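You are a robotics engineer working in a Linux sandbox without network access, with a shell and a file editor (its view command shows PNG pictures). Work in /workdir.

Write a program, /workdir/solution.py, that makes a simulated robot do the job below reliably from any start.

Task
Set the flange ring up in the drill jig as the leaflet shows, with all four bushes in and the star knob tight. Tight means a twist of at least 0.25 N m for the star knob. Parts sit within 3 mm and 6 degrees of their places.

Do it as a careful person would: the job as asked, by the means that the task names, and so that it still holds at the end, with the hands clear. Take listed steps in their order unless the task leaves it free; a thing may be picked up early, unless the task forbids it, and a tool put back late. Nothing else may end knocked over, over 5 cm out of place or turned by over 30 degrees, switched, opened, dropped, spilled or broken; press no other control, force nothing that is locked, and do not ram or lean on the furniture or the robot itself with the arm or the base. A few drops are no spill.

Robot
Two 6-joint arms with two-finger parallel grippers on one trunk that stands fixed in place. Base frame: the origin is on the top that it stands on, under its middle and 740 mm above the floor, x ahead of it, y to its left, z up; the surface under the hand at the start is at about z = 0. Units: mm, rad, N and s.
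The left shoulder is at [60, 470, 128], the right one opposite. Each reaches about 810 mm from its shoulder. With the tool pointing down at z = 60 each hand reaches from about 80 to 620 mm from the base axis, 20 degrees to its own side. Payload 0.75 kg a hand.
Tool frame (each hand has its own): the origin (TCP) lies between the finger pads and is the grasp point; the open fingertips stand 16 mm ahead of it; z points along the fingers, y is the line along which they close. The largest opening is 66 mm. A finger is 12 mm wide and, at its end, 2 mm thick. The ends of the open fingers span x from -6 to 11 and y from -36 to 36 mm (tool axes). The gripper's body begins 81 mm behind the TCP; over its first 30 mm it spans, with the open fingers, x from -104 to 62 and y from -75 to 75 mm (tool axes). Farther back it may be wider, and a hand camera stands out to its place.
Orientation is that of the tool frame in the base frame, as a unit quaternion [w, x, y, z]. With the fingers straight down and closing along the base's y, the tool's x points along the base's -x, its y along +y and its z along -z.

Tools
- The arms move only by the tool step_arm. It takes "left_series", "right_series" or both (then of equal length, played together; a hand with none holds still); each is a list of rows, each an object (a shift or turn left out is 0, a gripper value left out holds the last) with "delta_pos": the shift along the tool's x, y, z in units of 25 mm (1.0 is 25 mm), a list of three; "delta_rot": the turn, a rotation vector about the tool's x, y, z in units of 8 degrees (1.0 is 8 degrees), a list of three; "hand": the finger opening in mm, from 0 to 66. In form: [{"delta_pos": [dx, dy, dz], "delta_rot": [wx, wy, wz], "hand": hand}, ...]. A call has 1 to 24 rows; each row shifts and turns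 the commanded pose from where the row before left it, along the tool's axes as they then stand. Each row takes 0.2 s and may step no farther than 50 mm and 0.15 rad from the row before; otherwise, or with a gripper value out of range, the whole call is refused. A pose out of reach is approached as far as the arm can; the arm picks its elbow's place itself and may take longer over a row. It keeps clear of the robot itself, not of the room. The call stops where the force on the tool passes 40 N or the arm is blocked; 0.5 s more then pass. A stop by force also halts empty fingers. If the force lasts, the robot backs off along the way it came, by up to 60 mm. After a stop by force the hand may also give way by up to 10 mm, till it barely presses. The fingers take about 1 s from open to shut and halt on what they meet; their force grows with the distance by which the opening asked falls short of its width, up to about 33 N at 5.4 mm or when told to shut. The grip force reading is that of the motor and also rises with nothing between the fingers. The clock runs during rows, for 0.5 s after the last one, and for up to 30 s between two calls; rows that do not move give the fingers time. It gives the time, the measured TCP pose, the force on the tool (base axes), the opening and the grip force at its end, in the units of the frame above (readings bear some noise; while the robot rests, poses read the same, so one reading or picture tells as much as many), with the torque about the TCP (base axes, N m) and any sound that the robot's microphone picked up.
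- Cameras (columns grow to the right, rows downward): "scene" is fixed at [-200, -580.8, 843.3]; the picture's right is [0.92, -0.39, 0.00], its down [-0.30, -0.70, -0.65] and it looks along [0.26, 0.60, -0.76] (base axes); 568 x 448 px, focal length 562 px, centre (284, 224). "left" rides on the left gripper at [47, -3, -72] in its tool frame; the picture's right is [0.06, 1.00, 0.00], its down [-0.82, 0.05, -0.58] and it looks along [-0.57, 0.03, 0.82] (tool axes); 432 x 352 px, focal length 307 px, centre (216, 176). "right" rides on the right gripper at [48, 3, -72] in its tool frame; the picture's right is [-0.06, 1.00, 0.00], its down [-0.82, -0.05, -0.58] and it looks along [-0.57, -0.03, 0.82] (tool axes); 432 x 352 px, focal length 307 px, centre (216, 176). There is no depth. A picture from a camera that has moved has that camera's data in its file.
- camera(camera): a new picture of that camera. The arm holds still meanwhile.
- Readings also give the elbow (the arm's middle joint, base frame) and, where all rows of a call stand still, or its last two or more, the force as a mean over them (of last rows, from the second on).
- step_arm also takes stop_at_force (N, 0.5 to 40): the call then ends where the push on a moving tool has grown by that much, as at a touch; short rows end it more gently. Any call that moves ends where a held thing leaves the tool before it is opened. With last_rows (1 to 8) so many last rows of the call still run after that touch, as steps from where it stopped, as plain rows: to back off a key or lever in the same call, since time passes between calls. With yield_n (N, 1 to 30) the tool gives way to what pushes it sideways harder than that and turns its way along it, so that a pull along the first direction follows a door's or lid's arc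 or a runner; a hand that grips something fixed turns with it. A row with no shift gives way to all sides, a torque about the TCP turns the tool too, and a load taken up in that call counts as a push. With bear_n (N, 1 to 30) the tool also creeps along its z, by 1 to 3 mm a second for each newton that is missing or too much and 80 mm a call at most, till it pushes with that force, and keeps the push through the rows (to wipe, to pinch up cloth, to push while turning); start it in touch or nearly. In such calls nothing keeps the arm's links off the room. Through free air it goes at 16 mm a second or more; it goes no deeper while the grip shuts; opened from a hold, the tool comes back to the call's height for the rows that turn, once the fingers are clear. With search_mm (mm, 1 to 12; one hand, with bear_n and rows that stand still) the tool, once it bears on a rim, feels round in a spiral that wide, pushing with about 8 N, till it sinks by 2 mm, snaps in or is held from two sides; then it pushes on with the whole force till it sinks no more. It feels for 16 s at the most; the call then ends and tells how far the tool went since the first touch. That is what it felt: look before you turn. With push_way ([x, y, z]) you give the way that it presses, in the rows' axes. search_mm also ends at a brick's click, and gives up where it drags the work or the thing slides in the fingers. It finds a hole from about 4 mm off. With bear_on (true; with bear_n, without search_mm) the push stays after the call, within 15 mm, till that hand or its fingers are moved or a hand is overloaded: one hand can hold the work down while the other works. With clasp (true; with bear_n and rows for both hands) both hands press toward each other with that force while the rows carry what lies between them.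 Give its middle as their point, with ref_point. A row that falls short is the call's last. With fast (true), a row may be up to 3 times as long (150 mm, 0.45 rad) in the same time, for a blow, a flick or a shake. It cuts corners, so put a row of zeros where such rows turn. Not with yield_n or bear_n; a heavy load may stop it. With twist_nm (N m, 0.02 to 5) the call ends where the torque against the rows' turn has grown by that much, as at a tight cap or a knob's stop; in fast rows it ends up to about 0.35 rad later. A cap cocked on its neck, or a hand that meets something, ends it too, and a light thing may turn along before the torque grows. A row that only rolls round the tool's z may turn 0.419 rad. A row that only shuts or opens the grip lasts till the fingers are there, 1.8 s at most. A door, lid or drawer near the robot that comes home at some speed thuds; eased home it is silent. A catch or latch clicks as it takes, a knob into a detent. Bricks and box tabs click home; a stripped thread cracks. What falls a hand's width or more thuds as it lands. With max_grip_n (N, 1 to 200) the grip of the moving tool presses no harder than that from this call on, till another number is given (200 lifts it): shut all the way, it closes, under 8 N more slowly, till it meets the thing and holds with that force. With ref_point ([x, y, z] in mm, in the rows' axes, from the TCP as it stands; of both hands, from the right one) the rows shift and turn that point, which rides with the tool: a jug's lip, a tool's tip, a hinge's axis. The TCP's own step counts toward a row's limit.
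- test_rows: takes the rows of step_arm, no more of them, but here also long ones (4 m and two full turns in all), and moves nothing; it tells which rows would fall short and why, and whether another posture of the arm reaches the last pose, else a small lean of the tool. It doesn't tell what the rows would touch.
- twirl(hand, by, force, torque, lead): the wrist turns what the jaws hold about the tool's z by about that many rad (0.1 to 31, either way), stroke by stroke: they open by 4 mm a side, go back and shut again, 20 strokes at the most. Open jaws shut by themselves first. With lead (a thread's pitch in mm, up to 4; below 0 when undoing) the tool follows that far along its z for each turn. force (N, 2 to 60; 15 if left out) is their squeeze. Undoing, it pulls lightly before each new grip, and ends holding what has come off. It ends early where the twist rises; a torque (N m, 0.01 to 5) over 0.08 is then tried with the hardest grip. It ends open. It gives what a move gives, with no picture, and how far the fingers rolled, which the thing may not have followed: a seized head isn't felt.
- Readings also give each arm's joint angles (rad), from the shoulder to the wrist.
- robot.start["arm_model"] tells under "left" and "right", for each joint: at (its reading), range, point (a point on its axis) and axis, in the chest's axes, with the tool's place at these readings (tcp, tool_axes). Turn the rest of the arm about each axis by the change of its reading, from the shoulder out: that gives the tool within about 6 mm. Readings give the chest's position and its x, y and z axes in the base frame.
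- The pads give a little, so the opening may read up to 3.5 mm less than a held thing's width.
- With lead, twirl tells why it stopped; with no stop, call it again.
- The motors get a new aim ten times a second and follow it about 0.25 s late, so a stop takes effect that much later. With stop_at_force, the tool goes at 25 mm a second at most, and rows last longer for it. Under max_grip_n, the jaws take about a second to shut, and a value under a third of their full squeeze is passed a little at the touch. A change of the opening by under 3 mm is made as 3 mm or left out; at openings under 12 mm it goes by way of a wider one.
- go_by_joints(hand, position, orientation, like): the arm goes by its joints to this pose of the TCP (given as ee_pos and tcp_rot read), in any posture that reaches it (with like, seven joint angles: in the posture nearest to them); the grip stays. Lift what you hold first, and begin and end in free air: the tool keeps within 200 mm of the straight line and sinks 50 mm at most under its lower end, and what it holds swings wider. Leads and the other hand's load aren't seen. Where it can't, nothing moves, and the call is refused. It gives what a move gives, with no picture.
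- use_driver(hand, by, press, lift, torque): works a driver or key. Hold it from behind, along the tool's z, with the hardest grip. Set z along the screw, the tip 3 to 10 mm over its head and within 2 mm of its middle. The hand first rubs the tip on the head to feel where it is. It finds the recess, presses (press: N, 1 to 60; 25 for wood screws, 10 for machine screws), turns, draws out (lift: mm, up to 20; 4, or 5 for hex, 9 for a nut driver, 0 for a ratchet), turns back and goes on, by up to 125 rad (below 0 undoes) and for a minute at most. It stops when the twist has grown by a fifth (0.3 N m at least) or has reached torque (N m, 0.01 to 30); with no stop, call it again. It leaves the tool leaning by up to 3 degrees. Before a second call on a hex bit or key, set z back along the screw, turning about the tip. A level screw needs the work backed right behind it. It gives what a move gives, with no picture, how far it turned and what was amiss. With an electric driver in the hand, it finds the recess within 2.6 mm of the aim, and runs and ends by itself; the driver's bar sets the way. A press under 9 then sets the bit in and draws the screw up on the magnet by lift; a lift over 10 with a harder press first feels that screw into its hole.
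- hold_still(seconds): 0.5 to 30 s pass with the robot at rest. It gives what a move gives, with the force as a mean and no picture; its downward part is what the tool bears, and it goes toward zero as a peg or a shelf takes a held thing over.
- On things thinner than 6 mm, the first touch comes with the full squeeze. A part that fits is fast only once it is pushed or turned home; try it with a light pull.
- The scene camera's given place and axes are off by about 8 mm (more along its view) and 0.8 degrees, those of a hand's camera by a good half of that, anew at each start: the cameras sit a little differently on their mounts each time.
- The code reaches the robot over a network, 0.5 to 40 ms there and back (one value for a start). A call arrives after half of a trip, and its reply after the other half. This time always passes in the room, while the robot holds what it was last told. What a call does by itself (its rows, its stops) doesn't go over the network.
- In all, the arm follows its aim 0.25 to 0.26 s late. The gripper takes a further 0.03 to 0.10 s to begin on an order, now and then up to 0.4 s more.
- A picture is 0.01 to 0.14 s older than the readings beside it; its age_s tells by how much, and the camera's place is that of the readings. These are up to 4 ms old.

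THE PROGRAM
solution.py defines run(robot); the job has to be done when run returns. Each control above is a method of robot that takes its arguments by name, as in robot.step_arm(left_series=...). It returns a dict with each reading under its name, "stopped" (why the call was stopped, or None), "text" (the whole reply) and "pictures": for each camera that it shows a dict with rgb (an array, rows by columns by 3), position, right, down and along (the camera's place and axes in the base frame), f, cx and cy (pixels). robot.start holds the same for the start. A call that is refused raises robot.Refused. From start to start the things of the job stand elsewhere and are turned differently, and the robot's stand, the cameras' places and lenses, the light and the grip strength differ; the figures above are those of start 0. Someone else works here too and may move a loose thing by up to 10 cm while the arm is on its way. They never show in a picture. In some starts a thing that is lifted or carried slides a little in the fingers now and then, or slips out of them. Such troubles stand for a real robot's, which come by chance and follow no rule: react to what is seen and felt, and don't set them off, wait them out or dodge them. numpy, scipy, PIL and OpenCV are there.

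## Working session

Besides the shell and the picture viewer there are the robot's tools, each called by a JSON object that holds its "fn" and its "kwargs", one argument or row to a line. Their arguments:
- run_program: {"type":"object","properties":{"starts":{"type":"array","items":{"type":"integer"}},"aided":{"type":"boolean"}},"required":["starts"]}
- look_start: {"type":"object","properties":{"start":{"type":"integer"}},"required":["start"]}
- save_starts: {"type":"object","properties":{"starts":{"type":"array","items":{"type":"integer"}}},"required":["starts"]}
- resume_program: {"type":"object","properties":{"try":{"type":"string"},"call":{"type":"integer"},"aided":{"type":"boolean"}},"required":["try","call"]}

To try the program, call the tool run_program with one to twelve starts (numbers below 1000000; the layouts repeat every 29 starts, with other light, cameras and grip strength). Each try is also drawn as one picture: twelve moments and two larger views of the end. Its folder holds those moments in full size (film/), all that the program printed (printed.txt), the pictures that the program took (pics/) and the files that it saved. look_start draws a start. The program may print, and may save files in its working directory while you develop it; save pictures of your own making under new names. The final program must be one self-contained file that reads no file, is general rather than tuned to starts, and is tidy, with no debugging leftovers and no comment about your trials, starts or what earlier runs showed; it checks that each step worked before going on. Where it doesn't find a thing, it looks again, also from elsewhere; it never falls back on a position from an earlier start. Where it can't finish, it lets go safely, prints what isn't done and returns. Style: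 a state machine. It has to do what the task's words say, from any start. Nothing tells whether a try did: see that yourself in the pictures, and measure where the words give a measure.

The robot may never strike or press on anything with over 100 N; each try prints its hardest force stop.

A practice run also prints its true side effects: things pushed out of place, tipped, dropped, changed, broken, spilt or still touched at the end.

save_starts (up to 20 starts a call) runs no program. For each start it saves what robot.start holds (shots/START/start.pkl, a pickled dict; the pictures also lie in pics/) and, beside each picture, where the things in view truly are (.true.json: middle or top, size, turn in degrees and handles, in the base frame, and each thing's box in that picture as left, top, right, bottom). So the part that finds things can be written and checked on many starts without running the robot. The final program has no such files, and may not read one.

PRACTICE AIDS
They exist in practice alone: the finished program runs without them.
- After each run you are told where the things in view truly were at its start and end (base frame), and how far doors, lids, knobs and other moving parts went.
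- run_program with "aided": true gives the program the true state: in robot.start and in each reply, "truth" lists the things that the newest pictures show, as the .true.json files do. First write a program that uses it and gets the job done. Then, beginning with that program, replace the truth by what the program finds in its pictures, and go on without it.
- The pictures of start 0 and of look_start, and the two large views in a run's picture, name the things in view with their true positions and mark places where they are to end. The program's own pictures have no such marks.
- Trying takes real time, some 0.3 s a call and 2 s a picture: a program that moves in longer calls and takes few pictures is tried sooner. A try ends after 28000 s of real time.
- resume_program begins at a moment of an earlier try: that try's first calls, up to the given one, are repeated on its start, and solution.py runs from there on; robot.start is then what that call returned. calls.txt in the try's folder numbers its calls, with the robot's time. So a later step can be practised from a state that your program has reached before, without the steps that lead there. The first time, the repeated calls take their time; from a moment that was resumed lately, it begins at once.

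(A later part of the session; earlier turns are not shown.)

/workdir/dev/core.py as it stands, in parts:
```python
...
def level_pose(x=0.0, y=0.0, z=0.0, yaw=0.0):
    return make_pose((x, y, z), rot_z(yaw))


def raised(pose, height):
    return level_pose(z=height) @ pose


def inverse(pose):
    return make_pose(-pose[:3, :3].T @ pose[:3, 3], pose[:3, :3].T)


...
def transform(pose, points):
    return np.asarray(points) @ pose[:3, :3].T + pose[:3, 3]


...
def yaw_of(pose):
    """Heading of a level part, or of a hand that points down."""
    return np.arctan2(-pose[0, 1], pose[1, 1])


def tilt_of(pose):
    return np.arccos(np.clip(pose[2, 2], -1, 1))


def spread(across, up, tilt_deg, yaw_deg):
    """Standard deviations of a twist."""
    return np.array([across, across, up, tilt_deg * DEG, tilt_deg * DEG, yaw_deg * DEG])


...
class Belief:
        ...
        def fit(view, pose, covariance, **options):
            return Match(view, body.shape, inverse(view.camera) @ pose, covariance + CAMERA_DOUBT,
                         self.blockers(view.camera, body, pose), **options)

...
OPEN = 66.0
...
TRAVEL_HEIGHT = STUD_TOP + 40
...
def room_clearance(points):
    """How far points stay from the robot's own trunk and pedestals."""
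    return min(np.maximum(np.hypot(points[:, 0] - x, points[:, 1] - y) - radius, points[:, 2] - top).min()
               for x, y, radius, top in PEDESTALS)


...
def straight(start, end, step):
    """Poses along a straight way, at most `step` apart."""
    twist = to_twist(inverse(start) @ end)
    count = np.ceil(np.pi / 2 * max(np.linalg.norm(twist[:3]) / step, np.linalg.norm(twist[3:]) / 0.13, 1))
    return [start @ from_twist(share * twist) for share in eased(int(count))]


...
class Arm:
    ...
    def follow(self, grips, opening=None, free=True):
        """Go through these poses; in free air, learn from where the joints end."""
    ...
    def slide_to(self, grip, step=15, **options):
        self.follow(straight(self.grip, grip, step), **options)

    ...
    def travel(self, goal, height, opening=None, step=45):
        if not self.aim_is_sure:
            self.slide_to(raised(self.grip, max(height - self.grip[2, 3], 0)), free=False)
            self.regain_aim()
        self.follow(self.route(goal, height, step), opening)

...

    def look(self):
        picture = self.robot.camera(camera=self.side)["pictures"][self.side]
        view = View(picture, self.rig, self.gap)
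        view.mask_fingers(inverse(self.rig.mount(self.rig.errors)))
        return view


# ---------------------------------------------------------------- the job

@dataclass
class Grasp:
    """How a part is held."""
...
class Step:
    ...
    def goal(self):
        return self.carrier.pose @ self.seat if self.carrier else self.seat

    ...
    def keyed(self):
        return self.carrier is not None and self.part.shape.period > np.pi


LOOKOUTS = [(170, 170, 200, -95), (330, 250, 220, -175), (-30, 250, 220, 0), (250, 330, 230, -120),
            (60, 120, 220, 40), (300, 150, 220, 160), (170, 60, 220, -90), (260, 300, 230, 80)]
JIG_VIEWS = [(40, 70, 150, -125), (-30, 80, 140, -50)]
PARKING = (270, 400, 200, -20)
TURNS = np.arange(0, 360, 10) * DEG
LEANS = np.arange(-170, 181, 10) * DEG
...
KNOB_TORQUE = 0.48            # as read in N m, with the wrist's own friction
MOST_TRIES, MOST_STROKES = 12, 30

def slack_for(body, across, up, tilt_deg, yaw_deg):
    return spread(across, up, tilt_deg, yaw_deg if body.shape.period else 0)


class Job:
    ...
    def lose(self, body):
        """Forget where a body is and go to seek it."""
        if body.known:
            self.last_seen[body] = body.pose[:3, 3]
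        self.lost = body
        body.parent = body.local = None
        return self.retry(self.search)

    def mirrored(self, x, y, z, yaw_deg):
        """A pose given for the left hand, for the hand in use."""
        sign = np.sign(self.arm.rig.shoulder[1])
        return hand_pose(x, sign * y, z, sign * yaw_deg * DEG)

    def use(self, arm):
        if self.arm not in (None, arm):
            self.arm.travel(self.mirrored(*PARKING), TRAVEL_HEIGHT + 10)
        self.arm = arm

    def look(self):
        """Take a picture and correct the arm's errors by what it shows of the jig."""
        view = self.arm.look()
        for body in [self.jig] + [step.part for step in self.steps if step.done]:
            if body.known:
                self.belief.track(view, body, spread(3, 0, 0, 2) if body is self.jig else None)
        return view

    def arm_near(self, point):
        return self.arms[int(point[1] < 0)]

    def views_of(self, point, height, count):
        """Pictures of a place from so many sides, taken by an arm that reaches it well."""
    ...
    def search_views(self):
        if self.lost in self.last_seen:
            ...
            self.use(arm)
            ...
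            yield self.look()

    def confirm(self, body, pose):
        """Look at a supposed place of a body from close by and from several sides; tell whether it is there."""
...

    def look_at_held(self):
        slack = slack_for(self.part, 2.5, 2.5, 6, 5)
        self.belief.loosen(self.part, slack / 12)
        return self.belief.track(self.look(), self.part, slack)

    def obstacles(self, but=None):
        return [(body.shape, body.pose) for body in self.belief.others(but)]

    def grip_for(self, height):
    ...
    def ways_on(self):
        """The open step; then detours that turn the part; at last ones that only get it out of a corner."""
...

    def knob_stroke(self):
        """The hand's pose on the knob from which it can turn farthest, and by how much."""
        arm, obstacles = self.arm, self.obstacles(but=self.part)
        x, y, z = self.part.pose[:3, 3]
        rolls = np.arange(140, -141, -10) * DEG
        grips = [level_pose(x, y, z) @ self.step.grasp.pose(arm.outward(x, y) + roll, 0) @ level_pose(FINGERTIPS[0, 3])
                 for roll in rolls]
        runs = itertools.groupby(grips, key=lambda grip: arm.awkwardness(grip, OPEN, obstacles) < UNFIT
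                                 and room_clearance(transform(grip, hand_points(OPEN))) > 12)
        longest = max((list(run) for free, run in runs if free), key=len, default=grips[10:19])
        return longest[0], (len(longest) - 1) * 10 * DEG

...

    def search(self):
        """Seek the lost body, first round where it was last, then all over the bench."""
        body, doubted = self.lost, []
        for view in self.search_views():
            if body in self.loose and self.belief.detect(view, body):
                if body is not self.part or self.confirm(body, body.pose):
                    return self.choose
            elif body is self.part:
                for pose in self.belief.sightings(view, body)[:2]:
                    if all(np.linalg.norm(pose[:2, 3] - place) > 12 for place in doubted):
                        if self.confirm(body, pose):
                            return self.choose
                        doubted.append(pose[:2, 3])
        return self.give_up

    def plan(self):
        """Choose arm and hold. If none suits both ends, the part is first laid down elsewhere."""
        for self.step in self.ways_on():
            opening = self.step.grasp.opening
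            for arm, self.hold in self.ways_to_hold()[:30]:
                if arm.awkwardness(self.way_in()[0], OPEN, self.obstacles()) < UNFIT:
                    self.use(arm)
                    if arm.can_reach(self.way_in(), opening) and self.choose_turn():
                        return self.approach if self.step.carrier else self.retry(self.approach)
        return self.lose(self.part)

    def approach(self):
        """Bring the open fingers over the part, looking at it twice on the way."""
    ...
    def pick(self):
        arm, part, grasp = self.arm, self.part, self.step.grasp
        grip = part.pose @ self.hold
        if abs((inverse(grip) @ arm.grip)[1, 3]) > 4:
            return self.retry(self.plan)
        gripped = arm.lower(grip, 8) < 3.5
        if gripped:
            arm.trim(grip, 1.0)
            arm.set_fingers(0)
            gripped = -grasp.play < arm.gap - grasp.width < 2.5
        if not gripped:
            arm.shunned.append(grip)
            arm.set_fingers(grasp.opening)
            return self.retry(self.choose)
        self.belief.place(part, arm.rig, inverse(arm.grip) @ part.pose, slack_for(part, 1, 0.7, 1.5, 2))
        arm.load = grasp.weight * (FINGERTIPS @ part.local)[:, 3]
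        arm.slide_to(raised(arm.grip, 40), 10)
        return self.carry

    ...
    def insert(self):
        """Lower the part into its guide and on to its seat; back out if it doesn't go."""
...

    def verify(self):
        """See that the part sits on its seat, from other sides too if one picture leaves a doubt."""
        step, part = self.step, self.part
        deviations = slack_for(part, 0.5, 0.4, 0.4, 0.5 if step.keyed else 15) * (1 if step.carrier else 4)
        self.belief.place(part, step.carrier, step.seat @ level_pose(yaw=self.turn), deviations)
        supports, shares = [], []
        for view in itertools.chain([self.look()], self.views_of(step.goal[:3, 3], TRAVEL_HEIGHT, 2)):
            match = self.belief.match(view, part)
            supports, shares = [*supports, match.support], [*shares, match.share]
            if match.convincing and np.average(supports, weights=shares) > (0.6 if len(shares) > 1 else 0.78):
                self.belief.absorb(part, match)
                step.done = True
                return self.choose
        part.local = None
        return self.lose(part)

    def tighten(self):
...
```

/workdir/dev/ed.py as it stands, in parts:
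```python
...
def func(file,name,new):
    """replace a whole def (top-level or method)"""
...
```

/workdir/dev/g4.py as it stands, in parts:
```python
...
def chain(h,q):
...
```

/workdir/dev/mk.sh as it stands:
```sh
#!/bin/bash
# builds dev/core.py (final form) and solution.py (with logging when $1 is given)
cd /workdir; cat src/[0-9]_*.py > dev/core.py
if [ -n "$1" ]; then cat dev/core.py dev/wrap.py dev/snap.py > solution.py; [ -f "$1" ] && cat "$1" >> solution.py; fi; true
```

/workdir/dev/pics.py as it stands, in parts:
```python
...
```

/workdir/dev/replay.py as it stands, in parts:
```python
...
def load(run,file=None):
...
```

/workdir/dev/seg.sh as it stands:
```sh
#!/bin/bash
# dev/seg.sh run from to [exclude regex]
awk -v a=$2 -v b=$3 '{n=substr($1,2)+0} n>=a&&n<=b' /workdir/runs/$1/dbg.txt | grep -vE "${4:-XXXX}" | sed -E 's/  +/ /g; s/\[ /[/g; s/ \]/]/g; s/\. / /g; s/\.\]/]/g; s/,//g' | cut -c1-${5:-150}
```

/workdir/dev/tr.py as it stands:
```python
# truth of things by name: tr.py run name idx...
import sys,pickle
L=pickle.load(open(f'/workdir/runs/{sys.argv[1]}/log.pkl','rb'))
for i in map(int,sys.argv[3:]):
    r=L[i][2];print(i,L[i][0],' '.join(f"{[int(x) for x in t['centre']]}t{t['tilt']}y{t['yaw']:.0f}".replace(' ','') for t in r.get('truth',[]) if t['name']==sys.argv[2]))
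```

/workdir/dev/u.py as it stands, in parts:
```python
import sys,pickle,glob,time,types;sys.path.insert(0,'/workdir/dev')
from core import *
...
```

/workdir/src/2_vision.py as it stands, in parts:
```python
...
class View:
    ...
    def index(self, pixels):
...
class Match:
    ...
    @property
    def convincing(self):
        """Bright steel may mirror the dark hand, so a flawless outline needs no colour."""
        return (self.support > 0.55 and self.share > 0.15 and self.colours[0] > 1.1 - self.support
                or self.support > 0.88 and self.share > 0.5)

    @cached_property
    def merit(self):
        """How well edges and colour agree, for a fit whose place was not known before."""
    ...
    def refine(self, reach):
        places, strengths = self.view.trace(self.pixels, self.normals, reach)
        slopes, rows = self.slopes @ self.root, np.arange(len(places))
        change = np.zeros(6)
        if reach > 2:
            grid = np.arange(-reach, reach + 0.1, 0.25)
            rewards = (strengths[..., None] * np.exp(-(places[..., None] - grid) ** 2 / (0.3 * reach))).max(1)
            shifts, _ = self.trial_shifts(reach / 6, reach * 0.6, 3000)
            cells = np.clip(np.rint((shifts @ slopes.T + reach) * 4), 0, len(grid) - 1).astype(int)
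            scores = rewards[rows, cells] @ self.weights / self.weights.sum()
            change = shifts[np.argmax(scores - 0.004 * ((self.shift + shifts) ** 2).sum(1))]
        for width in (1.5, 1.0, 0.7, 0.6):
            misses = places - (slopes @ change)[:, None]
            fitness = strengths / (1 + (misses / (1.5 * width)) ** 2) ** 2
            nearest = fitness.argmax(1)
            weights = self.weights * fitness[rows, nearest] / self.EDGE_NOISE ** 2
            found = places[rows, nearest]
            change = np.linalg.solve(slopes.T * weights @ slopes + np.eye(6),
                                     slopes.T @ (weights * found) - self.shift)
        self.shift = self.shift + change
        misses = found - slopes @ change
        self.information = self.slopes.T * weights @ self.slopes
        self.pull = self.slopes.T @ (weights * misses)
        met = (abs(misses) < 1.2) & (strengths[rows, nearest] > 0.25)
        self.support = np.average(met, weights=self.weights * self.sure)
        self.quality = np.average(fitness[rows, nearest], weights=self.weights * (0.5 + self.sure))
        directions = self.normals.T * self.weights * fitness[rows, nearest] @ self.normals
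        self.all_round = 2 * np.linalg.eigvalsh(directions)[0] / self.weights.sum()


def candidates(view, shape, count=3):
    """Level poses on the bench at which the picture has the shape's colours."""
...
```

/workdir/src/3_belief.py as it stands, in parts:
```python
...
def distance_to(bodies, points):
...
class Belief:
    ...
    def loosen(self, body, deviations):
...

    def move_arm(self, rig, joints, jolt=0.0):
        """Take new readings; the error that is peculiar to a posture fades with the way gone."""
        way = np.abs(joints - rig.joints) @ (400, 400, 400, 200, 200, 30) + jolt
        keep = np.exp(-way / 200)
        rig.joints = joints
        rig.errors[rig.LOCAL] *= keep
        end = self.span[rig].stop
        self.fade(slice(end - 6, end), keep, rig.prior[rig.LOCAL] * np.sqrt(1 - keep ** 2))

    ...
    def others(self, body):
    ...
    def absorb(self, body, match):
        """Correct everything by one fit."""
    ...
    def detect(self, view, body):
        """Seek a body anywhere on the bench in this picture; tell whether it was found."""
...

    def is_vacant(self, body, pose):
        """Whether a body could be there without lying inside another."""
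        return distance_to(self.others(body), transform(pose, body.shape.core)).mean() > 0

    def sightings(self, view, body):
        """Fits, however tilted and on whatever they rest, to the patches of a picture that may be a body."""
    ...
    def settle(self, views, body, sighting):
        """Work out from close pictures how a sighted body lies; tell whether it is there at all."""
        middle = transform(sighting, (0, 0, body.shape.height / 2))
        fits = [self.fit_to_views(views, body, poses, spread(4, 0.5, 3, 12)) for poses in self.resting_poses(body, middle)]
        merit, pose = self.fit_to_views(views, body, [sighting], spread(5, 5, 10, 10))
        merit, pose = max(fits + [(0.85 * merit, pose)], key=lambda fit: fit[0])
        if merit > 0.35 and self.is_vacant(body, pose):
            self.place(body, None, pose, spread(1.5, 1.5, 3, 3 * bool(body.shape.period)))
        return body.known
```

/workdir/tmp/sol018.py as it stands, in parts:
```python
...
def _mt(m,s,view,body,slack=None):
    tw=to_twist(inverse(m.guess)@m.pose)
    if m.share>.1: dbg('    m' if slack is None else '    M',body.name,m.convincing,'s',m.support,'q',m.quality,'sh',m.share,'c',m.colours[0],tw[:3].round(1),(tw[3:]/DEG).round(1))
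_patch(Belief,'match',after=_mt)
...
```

```bash
cd /workdir; export OMP_NUM_THREADS=1; cat > dev/s1all.sh <<'E'
cd /workdir; export OMP_NUM_THREADS=1
(timeout 560 python3 dev/s1.py runs/018_start{2009,2013,2015,2023,13} > tmp/s1a.txt 2>&1 &  timeout 560 python3 dev/s1.py runs/018_start{2019,2011,2,6} runs/017_start{0,1015,1051,1057} > tmp/s1b.txt 2>&1; wait)
cat tmp/s1[ab].txt | grep -E "T \[" | sed -E 's/ +/ /g; s/\[[^]]*\] //g; s/ h-?[0-9]+//; s/ [0-9]+s$//; s/ \|//g; s/(l bush|button) //; s/ (True|False) T//; s/alt /a/; s/loose /l/; s/0\././g' | paste - - -
echo FALSE $(cat tmp/s1[ab].txt | grep -vE "T \[" | sed -E 's/.*T (False|None) \| ([0-9.]+) (\[[^]]*\]).*/\2\3/; s/ +/,/g' | sort -r | head -14)
E
bash dev/s1all.sh
```

```text
2009 73 1 2 t180 .59 t179 a.35 t2 l.67 t1	2009 1061 2 3 t0 .64 t3 a.43 t177 l.65 t5	2009 1165 3 3 t90 .62 t89 a.31 t73 l.62 t89
2009 1271 ing boss 3 t0 .68 t0 a.22 t105 l.68 t0	2013 72 1 3 t0 .63 t3 a.31 t61 l.64 t4	2013 174 3 3 t90 .61 t90 a.31 t39 l.62 t91
2013 316 sh plate 3 t8 .50 t8 a.50 t8 l.61 t8	2013 604 t collar 3 t3 .65 t3 a.22 t61 l.65 t3	2015 74 1 3 t0 .57 t4 a.24 t180 l.58 t5
2015 176 3 3 t0 .66 t3 a.44 t177 l.67 t4	2015 272 nge ring 3 t0 .66 t1 a.20 t19 l.66 t1	2015 313 nge ring 3 t0 .66 t1 a.18 t18 l.66 t1
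2015 353 nge ring 3 t0 .65 t1 a.18 t19 l.65 t1	2015 393 nge ring 3 t0 .66 t0 a.17 t9 l.66 t1	2015 433 nge ring 3 t0 .66 t1 a.17 t17 l.66 t1
2015 473 nge ring 3 t0 .66 t1 a.19 t16 l.66 t1	2023 73 1 3 t90 .50 t90 a.28 t39 l.50 t92	2023 330 2 3 t90 .24 t176 a.23 t37 l.52 t89
2023 445 nge ring 3 t0 .55 t1 a.16 t11 l.55 t1	13 209 nge ring 3 t10 .69 t10 a.24 t2 l.69 t10	13 256 nge ring 3 t13 .15 t9 a.14 t25 l.73 t12
2019 89 1 3 t90 .44 t91 a.27 t2 l.29 t93	2019 879 3 3 t180 .42 t178 a.28 t68 l.43 t3	2011 73 1 3 t0 .59 t4 a.32 t68 l.59 t4
2011 175 2 3 t0 .59 t3 a.27 t69 l.59 t3	2011 271 ing boss 3 t0 .62 t1 a.19 t94 l.62 t1	2011 367 sh plate 3 t0 .46 t1 a.46 t1 l.46 t1
2011 463 1 3 t180 .45 t179 a.28 t38 l.27 t12	2011 691 1 3 t180 .52 t178 a.28 t1 l.51 t179	2011 711 1 3 t180 .55 t177 a.33 t3 l.27 t162
2011 821 2 3 t90 .46 t89 a.26 t119 l.32 t75	2 332 t collar 3 t0 .55 t2 a.20 t56 l.55 t2	6 175 nge ring 3 t0 .66 t0 a.23 t27 l.66 t0
0 413 4 2 t90 .62 t88 a.26 t42 l.62 t84	1015 68 1 2 t0 .66 t5 a.29 t174 l.67 t6	1015 122 2 2 t0 .70 t4 a.48 t178 l.69 t4
1015 186 3 2 t180 .58 t179 a.39 t1 l.68 t2	1015 275 nge ring 2 t0 .62 t1 a.26 t25 l.62 t1	1051 282 2 3 t90 .42 t90 a.24 t119 l.22 t75
1051 298 2 2 t90 .29 t89 a.24 t40 l.09 t67	1057 67 1 2 t90 .32 t95 a.29 t68 l.35 t96	1057 101 2 2 t180 .49 t179 a.29 t67 l.60 t1
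1057 219 nge ring 2 t23 .23 t10 a.21 t23 l.47 t24		
FALSE 0.54[,79,-167,18] 0.30[,39,522,8] 0.30[,34,525,9] 0.26[152,-20,26] 0.25[436,146,10] 0.25[103,375,10] 0.25[101,380,11] 0.25[-12,443,11] 0.24[471,160,12] 0.24[,-3,402,7] 0.23[399,102,9] 0.23[-36,444,9] 0.23[,-7,454,8] 0.22[354,187,8]
```

```bash
cd /workdir; export OMP_NUM_THREADS=1; python3 - <<'E'
import sys;sys.path.insert(0,'dev');from ed import *
func(2,'convincing','''
    def convincing(self):
        """Steel mirrors the hand or, tipped over, the bench; so a good outline needs no colour."""
        tipped = tilt_of(self.view.camera @ self.pose) > 0.5
        return (self.support > 0.55 and self.share > 0.15 and self.colours[0] > 1.1 - self.support
                or self.support > (0.6 if tipped else 0.88) and self.share > 0.5)
''')
func(3,'is_vacant','''
    def room_for(self, body, pose):
        """How far the core of a body at this pose would stay from the bench, the robot and other bodies."""
        core = transform(pose, body.shape.core)
        return np.minimum(distance_to(self.others(body), core), min(core[:, 2].min(), room_clearance(core)) + 2)
''')
sub(3,'''        merit, pose = max(fits + [(0.85 * merit, pose)], key=lambda fit: fit[0])
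        if merit > 0.35 and self.is_vacant(body, pose):
''','''        if self.room_for(body, pose).min() > -3:
            fits.append((0.85 * merit, pose))
        merit, pose = max(fits, key=lambda fit: fit[0])
        if merit > 0.28 and self.room_for(body, pose).mean() > -1:
''','rig, joints, jolt=0.0)','rig, joints)',' + jolt','')
func(5,'search','''
    def search(self):
        """Seek the lost body, first round where it was last, then all over the bench."""
        body, leads, doubted = self.lost, [], []

        def near(pose, other):
            return np.linalg.norm((pose - other)[:2, 3]) < 15

        def promise(lead):
            return lead[0] + sum(merit - 0.25 for merit, pose in leads if near(pose, lead[1]))

        for count, view in enumerate(self.search_views()):
            if body in self.loose and self.belief.detect(view, body):
                if body is not self.part or self.confirm(body, body.pose):
                    return self.choose
            elif body is self.part:
                leads += [(match.merit, view.camera @ match.pose)
                          for match in itertools.islice(self.belief.sightings(view, body), int(100 / body.shape.radius) + 1)]
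                leads = [(merit, pose) for merit, pose in leads
                         if merit > 0.27 and not any(near(pose, other) for other in doubted)]
                best = max(leads, key=promise, default=None)
                if best and promise(best) > max(0.95 - 0.1 * count, 0.5):
                    if self.confirm(body, best[1]):
                        return self.choose
                    doubted.append(best[1])
        return self.give_up
''')
sub(5,'''    def knob_stroke(self):''','''    def way_out(self):
        """The hand's poses that lift the part; one that would catch on a pedestal is first drawn away from it."""
        start, part = self.arm.grip, self.part
        offsets = transform(part.pose, part.shape.edges[:, :3]) - self.arm_near(part.pose[:3, 3]).rig.shoulder
        nearest = min(offsets[:, :2], key=np.linalg.norm)
        shift = nearest * (PEDESTAL_SWEEP / np.linalg.norm(nearest) - 1)
        if shift @ nearest < 0:
            return straight(start, raised(start, 40), 10)
        aside = level_pose(*shift, 5) @ start
        return straight(start, aside, 6) + straight(aside, raised(aside, 35), 10)

    def knob_stroke(self):''','arm.slide_to(raised(arm.grip, 40), 10)','arm.follow(self.way_out())','MOST_TRIES, MOST_STROKES = 12, 30','PEDESTAL_SWEEP = 128          # how far from a shoulder a part has to be to rise freely\nMOST_TRIES, MOST_STROKES = 16, 30')
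E
dev/mk.sh; grep -E "found" runs/018_start2013/dbg.txt | cut -c1-60 | paste - - -; grep -E "found" runs/018_start2009/dbg.txt | cut -c1-60 | paste - - -;  grep -E "found" runs/018_start5/dbg.txt | cut -c1-60 | paste - - -; python3 dev/pics.py 4 0.7 018_start2013 353 355 357 361 018_start2009 4 12 018_start5 208 211
```

```text
[8] found jig base [146. -56.] 88	[8] found bush plate [ 34. 164.] 99	[8] found star knob [182. 204.] 51
[8] found thrust collar [185. 100.] 0	[16] found flange ring [  39. -292.] 0	[16] found button stand [ 271. -294.] 70
[16] found centring boss [ 142. -231.] 0		
[8] found jig base [150. -60.] 86	[8] found bush plate [ 57. 158.] 94	[8] found star knob [253. 229.] 67
[8] found thrust collar [184.  78.] 0	[16] found flange ring [   9. -254.] 0	[16] found centring boss [ 156. -211.] 0
[20] found button stand [ 288. -184.] 126	[1268] found centring boss [ 160. -211.] 0	[1370] found bush stand [292.  80.] 68
[8] found jig base [141.  52.] -91	[8] found bush plate [ 226. -133.] -71	[8] found star knob [ 232. -284.] 39
[8] found thrust collar [ 121. -144.] 0	[16] found flange ring [276. 285.] 0	[16] found button stand [ 32. 246.] 66
[16] found centring boss [133. 228.] 0	[212] found bush stand [  45. -201.] 68	
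```

View /workdir/tmp/a.png

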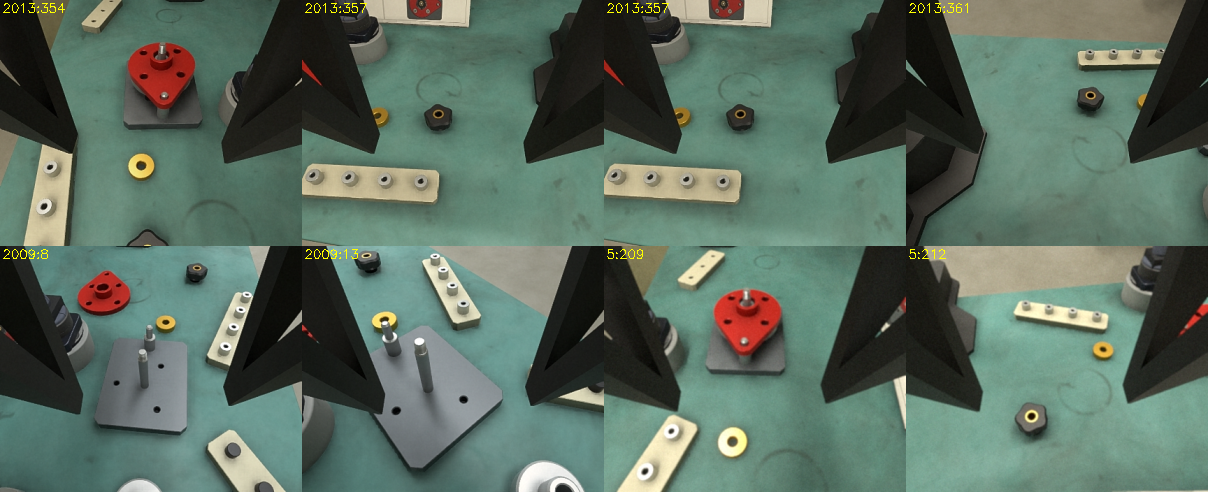

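```bash
cd /workdir; export OMP_NUM_THREADS=1; python3 - <<'E'
import sys;sys.path.insert(0,'dev');from ed import *
func(5,'search_views','''
    def search_views(self):
        """Pictures round the lost body's last place, from the lookouts, and of places where it may have shown in part."""
        body, hints = self.lost, {}
        if body in self.last_seen:
            yield from self.views_of(self.last_seen[body] * (1, 1, 0), 170, 4)
        for arm, lookout in itertools.product(sorted(self.arms, key=lambda arm: arm is not self.arm), LOOKOUTS):
            self.use(arm)
            arm.travel(self.mirrored(*lookout), TRAVEL_HEIGHT, OPEN)
            view = self.look()
            yield view
            for pose in candidates(view, body.shape, 1) if body in self.loose else ():
                if self.belief.room_for(body, pose).mean() > 0:
                    hints[tuple(pose[:2, 3] // 70)] = pose[:3, 3]
        for place in hints.values():
            yield from self.views_of(place, 200, 3)
''')
E
dev/mk.sh; python3 dev/tr.py 018_start6 "rest button" 79 81 83 84 86 88 90 140 205 240 420;  dev/seg.sh 018_start6 77 92 "(jig base|button 1) .*(True|False)" 130; python3 dev/tr.py 018_start6 "flange ring" 208 240 420;python3 dev/tr.py 018_start2013 "rest button" 102 104 110 290 600; python3 dev/tr.py 018_start2013 "flange ring" 290 600
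```

```text
79 step_arm [103,-60,17]t0y47 [166,-97,33]t6y146 [233,-170,17]t0y117
81 step_arm [103,-60,17]t0y47 [167,-96,26]t5y146 [233,-170,17]t0y117
83 step_arm [102,-60,17]t0y47 [166,-101,26]t39y150 [233,-170,17]t0y117
84 step_arm [102,-60,17]t0y47 [166,-90,26]t40y151 [233,-170,17]t0y117
86 step_arm [102,-60,17]t0y47 [166,-96,24]t65y168 [233,-170,17]t0y117
88 step_arm [102,-60,17]t0y47 [164,-95,22]t76y-173 [233,-170,17]t0y117
90 camera [102,-60,17]t0y47 [164,-95,22]t76y-173 [233,-170,17]t0y117
140 step_arm [102,-60,17]t0y47 [165,-95,22]t76y-174 [165,-24,17]t0y-85
205 step_arm [102,-60,17]t0y47 [165,-95,22]t76y-174 [165,-24,17]t0y-85
240 test_rows [102,-60,17]t0y47 [165,-94,23]t84y-165 [165,-24,17]t1y-85
420 step_arm [103,-60,17]t0y47 [165,-94,23]t87y-160 [165,-24,17]t0y-85
[77] mv [163 -98 38] miss [-0.8 -0.7 -3.2] [-0.5 -0.2 0.1] F [0.8 -0.4 1.1] gap 14.80
[78] m rest button 2 True s 1.00 q 0.73 sh 0.56 c 0.95 [-0 0 0.1] [-0.2 0.1 -0]
[78] M rest button 2 True s 1.00 q 0.79 sh 0.54 c 0.95 [-0.1 -0 -0.9] [4.6 4.5 -0]
[79] mv [163 -98 31] miss [-0.8 -0 1.9] [0.1 0.1 0.1] F [0.1 3.5 0.0] gap 14.80
[80] m rest button 2 True s 1.00 q 0.79 sh 0.54 c 0.95 [-0 0 0] [0.2 0 -0]
[80] M rest button 2 True s 1.00 q 0.80 sh 0.54 c 0.95 [-0 0 0] [0.3 0 0]
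[80] == insert | rest button 2 right t 157.70 tries 0
[81] mv [163 -98 20] miss [0.8 0.6 4.7] [0.3 0 -0.2] F [-2.2 -4.9 12.7] gap 14.80
[81] NOTE coax 4.70
[83] mv [165 -106 20] miss [-0.9 1 1.5] [0.1 0.1 -0.2] F [0.3 -0.6 -2.3] gap 14.80
[83] NOTE coaxed 1.54
[84] mv [163 -98 16] miss [0.9 3.4 5.3] [0.6 -0.3 -0] F [-0.9 -5.5 8.8] gap 14.80
[84] NOTE coax 5.30
[86] mv [165 -102 16] miss [-0 0.1 0.7] [0 -0 -0] F [1.1 -1.1 10.4] gap 14.80
[86] NOTE coaxed 0.72
[86] == release | rest button 2 right t 171.30 tries 0
[88] fingers 24 24.50 0.00
[89] mv [165 -101 62] miss [-0.8 1.5 1.1] [0.1 -0 0.1] F [0.2 -0.6 -1.7] gap 24.50
[89] == verify | rest button 2 right t 175.30 tries 0
[90] m rest button 2 True s 0.74 q 0.34 sh 1.00 c 1.00 [-1.2 0.8 -0.4] [-0.2 -0.1 -0]
[92] mv [154 -150 134] miss [0.4 -0.7 0.7] [0.2 -0.4 -0.1] F [0.4 2.1 0.1] gap 65.90
208 step_arm [145,-60,38]t3y79
240 test_rows [145,-60,37]t3y79
420 step_arm [145,-60,37]t3y79
102 step_arm [103,-59,25]t7y39 [268,-301,17]t0y70 [285,-256,17]t0y70
104 step_arm [103,-61,29]t50y52 [268,-301,17]t0y70 [285,-256,17]t0y70
110 test_rows [106,-59,23]t80y94 [268,-301,17]t0y70 [285,-256,17]t0y70
290 camera [105,-59,23]t83y98 [166,-96,17]t0y130 [166,-24,17]t0y164
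600 step_arm [105,-59,23]t87y103 [166,-96,17]t0y130 [166,-24,17]t0y164
290 camera [145,-61,37]t3y81
600 step_arm [145,-60,37]t3y81
```

```bash
cd /workdir; export OMP_NUM_THREADS=1; cat > dev/v1.py <<'E'
# held parts: accepted loose fits, true tilt before/after, coaxing
import sys,re,glob,pickle,numpy as np
sys.path.insert(0,'dev')
for run in sorted(glob.glob('/workdir/runs/%s_start*'%sys.argv[1])):
    try: T=open(run+'/dbg.txt').read().split('\n')
    except: continue
    L=pickle.load(open(run+'/log.pkl','rb'));st=None;out=[]
    def tr(i):
        while L[i][0]=='test_rows' or isinstance(L[i][2],str): i-=1
        j=i
        while side+'_ee_pos' not in L[j][2]: j-=1
        c=[t for t in L[i][2].get('truth',[]) if t['name']==part.rstrip('1234 ')]
        return min(c,key=lambda t:np.linalg.norm(np.subtract(t['centre'],L[j][2][side+'_ee_pos'])))['tilt'] if c else '?'
    for k,l in enumerate(T):
        m=re.match(r'\[(\d+)\] == (\w+) \| (.*) (left|right) t',l)
        if m:
            st,part,side=m[2],m[3],m[4];i=int(m[1])
            if st=='carry': ev=[];t0=tr(i)
            if st=='insert': ev.append(f'ins{tr(i)}')
            if st=='verify' and (len(ev)>1 or ev and ev[0][3:] not in '012'): out.append(f'{part[0]}{part[-1]}@{i} t{t0} '+' '.join(ev)+f' end{tr(i)}');ev=[]
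        if 'NOTE coaxed' in l: ev.append(f"coax{tr(int(l[1:l.index(']')]))}")
        if st in('carry','align') and ' M '+part+' True' in l:
            q=lambda l:float(l.split(' q ')[1][:4])
            if q(l)>q(T[k-1])*(' True' in T[k-1])+.04:
                a,b=[np.array(x.split(),float) for x in re.findall(r'\[([^\]]*)\]',l)[1:3]]
                ev.append(f"M{q(T[k-1])*100:.0f}>{q(l)*100:.0f}({np.hypot(*a[:2]):.0f},{a[2]:.0f},{np.hypot(*b[:2]):.0f}d)t{tr(int(l[1:l.index(']')]))}")
    print(run.split('/')[-1].replace('_start',':'),'; '.join(out))
E
python3 dev/v1.py "01[678]"
```

```text
016:0 
016:1015 
016:1051 
016:1057 
016:1093 
016:13 
016:15 
016:7 
017:0 r2@89 t1 M70>79(0,-1,7d)t0 ins0 end0; fg@177 t0 M67>72(1,-2,2d)t1 ins2 end0; be@229 t7 M20>49(2,-0,9d)t7 ins1 end0; d3@384 t0 ins3 ins1 end0
017:1015 r1@94 t1 ins7 end0; r3@216 t179 ins179 end180; fg@323 t2 M41>59(0,-0,4d)t2 M54>75(0,-2,5d)t3 ins2 end8
017:1051 r3@135 t1 ins0 M57>66(0,0,2d)t2 ins1 end0; d4@357 t0 ins3 end3
017:1057 r2@127 t180 M55>61(0,-1,4d)t180 ins177 end180; r3@155 t0 M71>80(0,-2,6d)t1 ins1 end0; fg@208 t1 M56>66(1,-2,2d)t1 end23
017:1093 d1@258 t0 ins1 ins1 end0; d2@296 t2 M58>64(2,-4,3d)t2 ins2 ins2 end0
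017:13 r1@63 t0 M63>70(0,-1,7d)t1 M62>71(0,1,7d)t6 ins7 end0; r2@88 t0 M68>76(0,-1,7d)t1 ins6 end0
017:15 d2@273 t0 ins2 ins2 end0
017:7 r1@64 t0 M79>84(0,-1,7d)t0 ins6 end0; be@204 t0 ins0 M28>49(1,0,4d)t3 M47>52(0,-0,1d)t0 ins1 end0; d1@237 t0 ins1 ins1 end0
018:0 r1@64 t0 M73>78(0,-1,7d)t1 ins6 end0; r2@90 t0 M59>82(0,-3,7d)t0 ins6 end0; r3@114 t0 M80>85(0,-3,6d)t0 ins6 end0; fg@170 t0 M60>74(1,-2,1d)t1 ins1 end0; d1@228 t0 ins2 coax1 end0; d2@256 t0 ins1 coax1 end0; sb@358 t0 ins3 end0
018:13 r1@74 t2 M57>67(1,1,3d)t2 M57>73(1,-1,4d)t2 ins6 end0; fg@243 t11 M57>63(1,-2,4d)t11 M55>65(1,2,3d)t4 ins2 coax6 end13; fg@288 t16 M48>58(2,-2,8d)t4 ins3 end0; d3@400 t0 M47>55(0,1,2d)t0 ins2 coax0 end0
018:2 r3@123 t0 ins0 coax0 end0; fg@176 t1 M53>67(2,-4,3d)t1 M61>69(1,1,1d)t2 ins2 end0; d2@261 t0 ins1 coax0 end0
018:2009 r2@1095 t0 ins1 coax2 end0; r3@1205 t90 ins87 end90; cs@1305 t0 M53>58(0,-6,0d)t0 ins0 end0; fg@1332 t0 M54>74(1,-4,3d)t2 ins1 end5; be@1364 t0 M38>56(1,-1,2d)t3 ins1 end3
018:2011 r1@104 t0 ins6 end0; fg@330 t0 M51>59(1,-3,3d)t1 ins1 end0; d2@855 t90 ins91 end90; d2@892 t90 M73>80(1,-0,4d)t3 ins1 end0
018:2013 r1@108 t0 M77>83(0,-1,6d)t0 ins7 coax50 end80; r2@136 t0 ins6 end0; r3@225 t90 ins3 end0
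018:2015 r1@108 t1 ins6 coax3 end0; r3@211 t0 ins6 end0; fg@297 t12 M38>52(2,-8,8d)t12 end0; fg@338 t16 M34>40(1,-7,9d)t16 end0; fg@378 t12 M34>46(1,-8,6d)t12 end0; fg@458 t15 M32>39(2,-7,10d)t16 end0
018:2019 r3@916 t179 ins91 end90; r3@947 t90 M82>90(3,-3,7d)t90 ins7 end0
018:2023 r1@58 t0 M81>87(1,-1,5d)t0 end90; r1@112 t90 ins1 coax2 end0
018:4 r3@117 t0 M70>76(0,-2,5d)t0 ins6 end0
018:5 r1@65 t0 M74>81(0,-1,7d)t0 ins7 end0; r3@124 t0 ins1 coax1 end0; d2@264 t0 M57>62(0,2,0d)t1 ins2 coax0 end0; d4@321 t0 ins3 end0
018:6 r2@89 t1 M73>79(0,-1,6d)t1 ins6 coax39 coax65 end76; fg@208 t1 M66>71(0,-1,2d)t1 ins1 end3; d4@351 t0 ins4 end3
```

```bash
cd /workdir; cat dev/replay.py; cat > dev/v2.py <<'E'
# verify matches by part: support/quality/share per view, flagged where the part truly isn't seated
import sys,re,glob,pickle,numpy as np,collections
Z={'rest':17,'cent':41,'flan':36,'bush':58,'dril':57,'thru':78,'star':106}
G=collections.defaultdict(list);B=collections.defaultdict(list)
for run in sorted(glob.glob('/workdir/runs/%s_start*'%sys.argv[1])):
    try: T=open(run+'/dbg.txt').read().split('\n')
    except: continue
    L=pickle.load(open(run+'/log.pkl','rb'));st=None;ms=[]
    for l in T:
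        m=re.match(r'\[(\d+)\] == (\w+) \| (.*) (left|right) t',l)
        if m:
            if st=='verify' and ms:
                tr=L[last][2].get('truth',[]);J=[t for t in tr if t['name']=='jig base']
                c=[t for t in tr if t['name']==part.rstrip('1234 ') and J and np.hypot(*np.subtract(t['centre'],J[0]['centre'])[:2])<62 and abs(t['centre'][2]-Z[part[:4]])<3.5 and t['tilt']<5]
                ok=len(c)>=(int(part[-1]) if part[-1].isdigit() else 1)
                (G if ok else B)[part[:4]].append((ms,run.split('start')[1]+':'+str(last)+('' if m[2]=='search' else '+')))
            st,part,ms=m[2],m[3],[]
        elif st=='verify' and ' m '+part in l:
            last=int(l[1:l.index(']')]);ms.append([round(100*float(l.split(k)[1][:4])) for k in(' s ',' q ',' sh ')])
for k in Z:
    g=sorted(G[k],key=lambda x:x[0][0][1]);print(k,len(g),'s,q,sh pct',np.percentile([x[0][0] for x in g],[5,20,50],axis=0).T.round().astype(int).tolist() if g else '');print('  low',str(g[:4]).replace(' ',''))
    print('  BAD',str(sorted(B[k],key=lambda x:-x[0][0][0])[:int(sys.argv[2])]).replace(' ',''))
E
python3 dev/v2.py "01[78]" 12
```

```text
# replays a logged run offline: python3 replay.py runs/NNN_startS [solution file]
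import sys,pickle,os
class End(BaseException): pass
class Fake:
    class Refused(Exception): pass
    def __init__(s,L): s.L=L;s.i=0;s.start=L[0][2]
    def __getattr__(s,n):
        def g(**k):
            s.i+=1
            if s.i>=len(s.L) or s.L[s.i][0]!=n: raise End(f'diverged at {s.i}')
            if isinstance(s.L[s.i][2],str): raise s.Refused(s.L[s.i][2])
            return s.L[s.i][2]
        return g
def load(run,file=None):
    G={'__name__':'sol'};import types;m=types.ModuleType('sol');sys.modules['sol']=m;exec(open(file or run+'/solution.py').read(),m.__dict__)
    return m,Fake(pickle.load(open(run+'/log.pkl','rb')))
if __name__=='__main__':
    m,r=load(*sys.argv[1:]);os.chdir('/workdir/tmp');m.run(r)
rest 43 s,q,sh pct [[66, 73, 82], [53, 56, 60], [100, 100, 100]]
  low [([[77,50,100],[98,66,100]],'2023:117+'),([[79,51,100]],'2019:126+'),([[82,53,100]],'0:90+'),([[87,53,100]],'1093:118+')]
  BAD [([[100,81,100]],'2009:1206+'),([[100,81,44]],'2013:226+'),([[97,60,100]],'1015:217+'),([[95,58,100]],'1057:156+'),([[95,79,91]],'2019:917+'),([[92,63,100]],'1057:128+'),([[90,61,100]],'6:120+'),([[85,52,100]],'2019:948+'),([[82,39,100]],'2011:236+'),([[82,65,100]],'2013:137+'),([[79,65,100]],'2009:1236+'),([[76,56,100]],'1051:136+')]
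cent 20 s,q,sh pct [[79, 90, 98], [44, 52, 72], [68, 71, 76]]
  low [([[80,44,78]],'1057:187+'),([[95,44,75]],'0:145+'),([[74,44,83],[91,65,79]],'2023:412+'),([[79,47,71]],'2019:976+')]
  BAD [([[42,15,74],[34,11,73]],'2011:264'),([[27,12,18],[25,9,75],[26,10,80]],'2009:1264')]
flan 15 s,q,sh pct [[75, 81, 91], [49, 55, 63], [38, 45, 50]]
  low [([[75,46,61],[70,41,96]],'2019:1003+'),([[76,50,54],[87,70,97]],'2023:483+'),([[82,54,46]],'6:209+'),([[89,55,53]],'13:169+')]
  BAD [([[73,44,51]],'1051:191+'),([[67,36,54],[86,56,97]],'2009:1336+'),([[65,38,45]],'1015:324+'),([[48,29,48],[33,14,96],[33,21,96]],'13:250'),([[46,25,46],[45,20,97],[52,22,97]],'6:168'),([[34,19,69],[36,19,96],[39,19,96]],'13:186'),([[32,19,97],[52,23,97]],'1015:270'),([[32,18,96],[28,16,97]],'2015:306'),([[32,18,39],[36,19,97],[41,18,96]],'2023:439'),([[31,17,65],[21,14,97],[30,13,97]],'1057:214'),([[31,18,97],[26,15,96]],'2015:466'),([[30,18,96],[27,16,97]],'2015:386')]
bush 17 s,q,sh pct [[77, 79, 85], [45, 47, 52], [52, 53, 55]]
  low [([[71,42,58],[92,60,84]],'2009:1368'),([[79,46,53]],'2:204+'),([[78,47,59]],'1051:220+'),([[79,47,55]],'2011:402+')]
  BAD [([[42,18,51],[38,18,84],[39,16,90]],'2013:310'),([[28,11,84],[34,14,91]],'2011:361')]
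dril 42 s,q,sh pct [[81, 83, 88], [43, 52, 60], [88, 94, 100]]
  low [([[37,16,100],[92,69,100]],'2:267+'),([[82,43,86]],'0:257+'),([[87,43,100]],'5:322+'),([[85,46,94]],'0:312+')]
  BAD [([[99,61,100]],'2011:856+'),([[85,61,90]],'2011:893+'),([[83,49,100]],'6:322+'),([[82,42,100]],'1051:358+'),([[79,58,100]],'6:352+'),([[49,21,100],[40,21,100]],'2009:1392'),([[47,18,90],[40,19,100],[35,19,100]],'2009:1561'),([[45,23,17],[27,15,100],[51,22,100]],'2019:1056'),([[36,17,100],[51,20,100]],'2023:539'),([[31,15,100],[27,13,100]],'0:338'),([[24,13,100],[37,19,100]],'1051:277'),([[24,10,100],[11,10,100],[29,15,100]],'2011:429')]
thru 12 s,q,sh pct [[85, 87, 92], [55, 59, 66], [87, 88, 88]]
  low [([[93,53,88]],'5:349+'),([[85,56,88]],'1051:383+'),([[95,59,88]],'0:333+'),([[87,59,89]],'6:382+')]
  BAD [([[37,21,89],[45,27,88],[56,33,88]],'2013:598')]
star 11 s,q,sh pct [[89, 92, 96], [50, 56, 59], [100, 100, 100]]
  low [([[93,49,100]],'1051:410+'),([[87,51,100]],'5:377+'),([[96,56,100]],'0:359+'),([[92,58,100]],'1093:399+')]
  BAD []
```

```bash
cd /workdir; export OMP_NUM_THREADS=1; cat > dev/v3.py <<'E'
import sys,os,re;sys.path.insert(0,'/workdir/dev');from replay import *
for a in sys.argv[1:]:
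    n,stop=a.split(':');run=f'/workdir/runs/018_start{n}';s=open(run+'/solution.py').read()
    s=s.replace("weights=self.weights * (0.5 + self.sure))\n","weights=self.weights * (0.5 + self.sure))\n        self.ar=2*np.linalg.eigvalsh(self.normals.T * self.weights * fitness[rows, nearest] @ self.normals)[0]/self.weights.sum()\n").replace("'q',m.quality,","'q',m.quality,'a',getattr(m,'ar',0.),")
    d=f'/workdir/tmp/start{n}';os.makedirs(d,exist_ok=True);os.chdir(d);open('s.py','w').write(s)
    m,r=load(run,'s.py');r.L=r.L[:int(stop)];m.run(r);os.remove('log.pkl');out=[];st=None
    for l in open('dbg.txt'):
        k=re.match(r'\[(\d+)\] == (\w+) \| (.*) (left|right) t',l)
        if k:
            st,part=k[2],k[3]
            if st=='verify': out.append(f' {part[0]}{part[-1]}@{k[1]}')
        elif st=='verify' and ' m '+part in l: out.append(':'+'/'.join(str(round(100*float(l.split(x)[1][:4]))) for x in(' s ',' q ',' a ')))
    print(n,''.join(out))
E
(python3 dev/v3.py 6:400 2013:300 2011:240 2:400 & python3 dev/v3.py 0:400 4:400 5:400 13:450; wait) | grep -E "^[0-9]+ "; python3 dev/tr.py 018_start2011 "rest button" 236
```

```text
6  r1@61:81/64/58 r2@89:74/34/22:75/40/33 r3@119:90/61/59 cs@145:97/68/60 fg@160:46/25/9:45/20/16:52/22/18 fg@208:82/54/29 be@237:82/50/42 d1@264:77/65/61:90/60/60 d2@295:95/75/65 d3@321:83/49/42 d4@351:79/58/55 tr@381:87/59/57
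2013  r1@57:16/8/3:16/9/3 r1@108:63/37/34:63/37/24 r2@136:82/65/64 r3@159:16/8/3:11/6/3:8/5/4 r3@225:100/81/42 cs@255:99/75/63 fg@281:83/63/46
2011  r1@59:38/15/8:43/16/15:64/21/17 r1@104:81/60/48 r2@125:58/25/12:31/14/12:57/16/11 r2@208:76/56/52:97/66/64 r3@235:82/39/30
2  r1@64:92/65/54 r2@92:68/55/50:97/67/63 r3@123:87/67/66 cs@149:92/61/51 fg@176:93/68/52 be@203:79/46/41 d1@229:87/67/63 d2@261:37/16/12:92/69/58 d3@295:85/61/55 d4@321:83/56/50 tr@365:95/69/59 sb@391:96/59/52
0  r1@64:89/67/64 r2@90:95/62/56 r3@114:92/61/59 cs@144:95/44/42 fg@170:94/70/39 be@200:83/51/46 d1@228:88/55/46 d2@256:82/43/37 d3@281:87/49/47 d4@307:93/60/56 tr@332:95/59/51 sb@358:96/56/50
4  r1@63:95/69/62 r2@89:71/57/50:100/66/60 r3@117:89/65/63 cs@154:100/70/50 fg@178:91/63/30 be@209:90/53/40 d1@235:94/65/61 d2@259:87/68/63 d3@288:89/69/60 d4@316:84/57/57 tr@343:87/69/60 sb@370:98/63/54
5  r1@65:76/60/57:100/67/63 r2@95:68/57/51:100/69/64 r3@124:92/72/71 cs@151:99/73/62 fg@177:90/67/54 be@206:79/50/45 d1@236:90/57/49 d2@264:89/46/40 d3@293:95/48/40 d4@321:87/43/40 tr@348:93/53/47 sb@376:87/51/45
13  r1@74:73/58/56:100/68/65 r2@104:73/58/55:100/69/67 r3@132:82/61/56 cs@160:99/74/63 fg@179:34/19/12:36/19/13:39/19/13 fg@243:48/29/23:33/14/13:33/21/16 fg@288:75/55/44:100/79/74 be@321:94/64/58 d1@347:85/74/70 d2@371:91/72/68 d3@400:89/76/69 d4@427:89/59/57
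236 camera [137,24,22]t19y97 [134,96,17]t0y31 [197,60,17]t0y-179
```

```bash
cd /workdir; export OMP_NUM_THREADS=1; python3 - <<'E'
import sys;sys.path.insert(0,'dev');from ed import *
func(3,'track','''
    def track(self, view, body, *slacks):
        """Correct by a body that shows where it is believed to be, or has shifted; a second slack takes more proof."""
        match, needed = self.match(view, body), np.zeros(6)
        for slack, proof in zip(slacks, (0.04, 0.12)):
            shifted = self.match(view, body, slack)
            if shifted.convincing and shifted.quality > match.quality * match.convincing + proof:
                match, needed = shifted, slack
        if match.convincing:
            self.loosen(body, needed)
            self.absorb(body, match)
        return match.convincing
''')
sub(3,'spread(4, 0.5, 3, 12)','spread(4, 0.5, 0.7, 12)','spread(1.5, 1.5, 3, 3 *','spread(1.5, 1.5, 0.7, 3 *')
func(5,'look','''
    def look(self):
        """Take a picture and correct the arm's errors by what it shows of the jig."""
        view = self.arm.look()
        if self.jig.known:
            self.belief.track(view, self.jig, spread(3, 0, 0, 2))
            for step in self.steps:
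                if step.done:
                    self.belief.track(view, step.part)
        return view
''')
func(5,'look_at_held','''
    def look_at_held(self):
        """Follow the part as it shifts in the fingers. The smaller it is, the less its outline tells of a slight tilt."""
        part = self.part
        slack = slack_for(part, 2.5, 2.5, part.shape.radius / 9, 5)
        self.belief.loosen(part, slack / 12)
        self.belief.track(self.look(), part, slack, slack_for(part, 2.5, 2.5, 15, 5))
''')
func(5,'verify','''
    def verify(self):
        """See that the part sits on its seat, from other sides too if one picture leaves a doubt."""
        part, matches = self.part, []
        self.suppose_seated(self.turn)
        views = itertools.chain([self.look()], self.views_of(self.step.goal[:3, 3], TRAVEL_HEIGHT, 2))
        for view, enough in zip(views, (0.55, 0.48, 0.43)):
            match = self.belief.match(view, part)
            matches.append(match)
            if match.convincing and sum(each.share * (each.quality - enough) for each in matches) > 0:
                self.belief.absorb(part, match)
                self.step.done = True
                return self.choose
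        part.local = None
        return self.lose(part)
''')
sub(5,'''    def obstacles(''','''    def suppose_seated(self, turn):
        step = self.step
        deviations = slack_for(self.part, 0.5, 0.4, 0.4, 0.5 if step.keyed else 15) * (1 if step.carrier else 3)
        self.belief.place(self.part, step.carrier, step.seat @ level_pose(yaw=turn), deviations)

    def obstacles(''','slack_for(part, 1, 0.7, 1.5, 2))','slack_for(part, 1, 0.7, part.shape.radius / 25, 2))',
'''        for self.step in self.ways_on():
''','''        if self.step.seated:
            self.suppose_seated(yaw_of(inverse(self.step.goal) @ self.part.pose))
            self.step.done = True
            return self.choose
        for self.step in self.ways_on():
''','''self.part.shape.period > np.pi
''','''self.part.shape.period > np.pi

    @property
    def seated(self):
        miss = inverse(self.goal) @ self.part.pose
        return (np.hypot(*miss[:2, 3]) < 3 and miss[2, 3] < 1.5 and tilt_of(miss) * self.part.shape.radius < 2.5
                and (not self.keyed or abs(yaw_of(miss)) < 5 * DEG))
''')
import re,glob,numpy as np
for f in sorted(glob.glob('runs/018_*/dbg.txt')):
    T=open(f).read().split('\n')
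    for k,l in enumerate(T):
        if 'NOTE coax ' in l and ' mv ' in T[k+1]:
            a,b=[[np.array(x.split(),float) for x in re.findall(r'\[([^\]]*)\]',t.replace(',',''))[1:5]] for t in(T[k-1],T[k+1])]
            print(f[14:-8],l[:24],'F',a[3],'drift',(b[0]-a[0]-a[1])[:2].round(),'from goal',(b[0]-a[0])[:2])
E
```

```text
0 [221] NOTE coax 5.00 F [-1.7 -2.8 16. ] drift [-1. -3.] from goal [-1. -3.]
0 [251] NOTE coax 3.70 F [ 0.7 -0.9 12.3] drift [ 1. -2.] from goal [ 1. -1.]
13 [238] NOTE coax 4.10 F [ 0.4 -0.7 10.5] drift [-2. -3.] from goal [-2. -3.]
13 [395] NOTE coax 3.30 F [-0.8  3.6 10.9] drift [-1. -1.] from goal [-1. -1.]
2 [116] NOTE coax 5.20 F [-3.9  2.9 12.3] drift [3. 6.] from goal [3. 5.]
2 [254] NOTE coax 6.00 F [-1.1 -2.8 14.1] drift [-7. -4.] from goal [-7. -3.]
2009 [1089] NOTE coax 6.10 F [ 0.7 -5.9 14.2] drift [ 1. -6.] from goal [ 1. -6.]
2013 [102] NOTE coax 4.00 F [-1.7 -2.8 10.2] drift [-2. -5.] from goal [-3. -4.]
2015 [102] NOTE coax 4.20 F [-3.6 -3.9 10.6] drift [ 2. -5.] from goal [ 2. -4.]
2023 [106] NOTE coax 4.90 F [-1.8 -6.9 10. ] drift [-1. -7.] from goal [-1. -6.]
5 [118] NOTE coax 4.80 F [-1.2  4.1 13.3] drift [-3.  3.] from goal [-3.  3.]
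5 [259] NOTE coax 3.00 F [ 0.1 -1.5  7.6] drift [-0. -2.] from goal [ 0. -1.]
6 [81] NOTE coax 4.70 F [-2.2 -4.9 12.7] drift [ 1. -9.] from goal [ 2. -8.]
6 [84] NOTE coax 5.30 F [-0.9 -5.5  8.8] drift [ 1. -7.] from goal [ 2. -4.]
```

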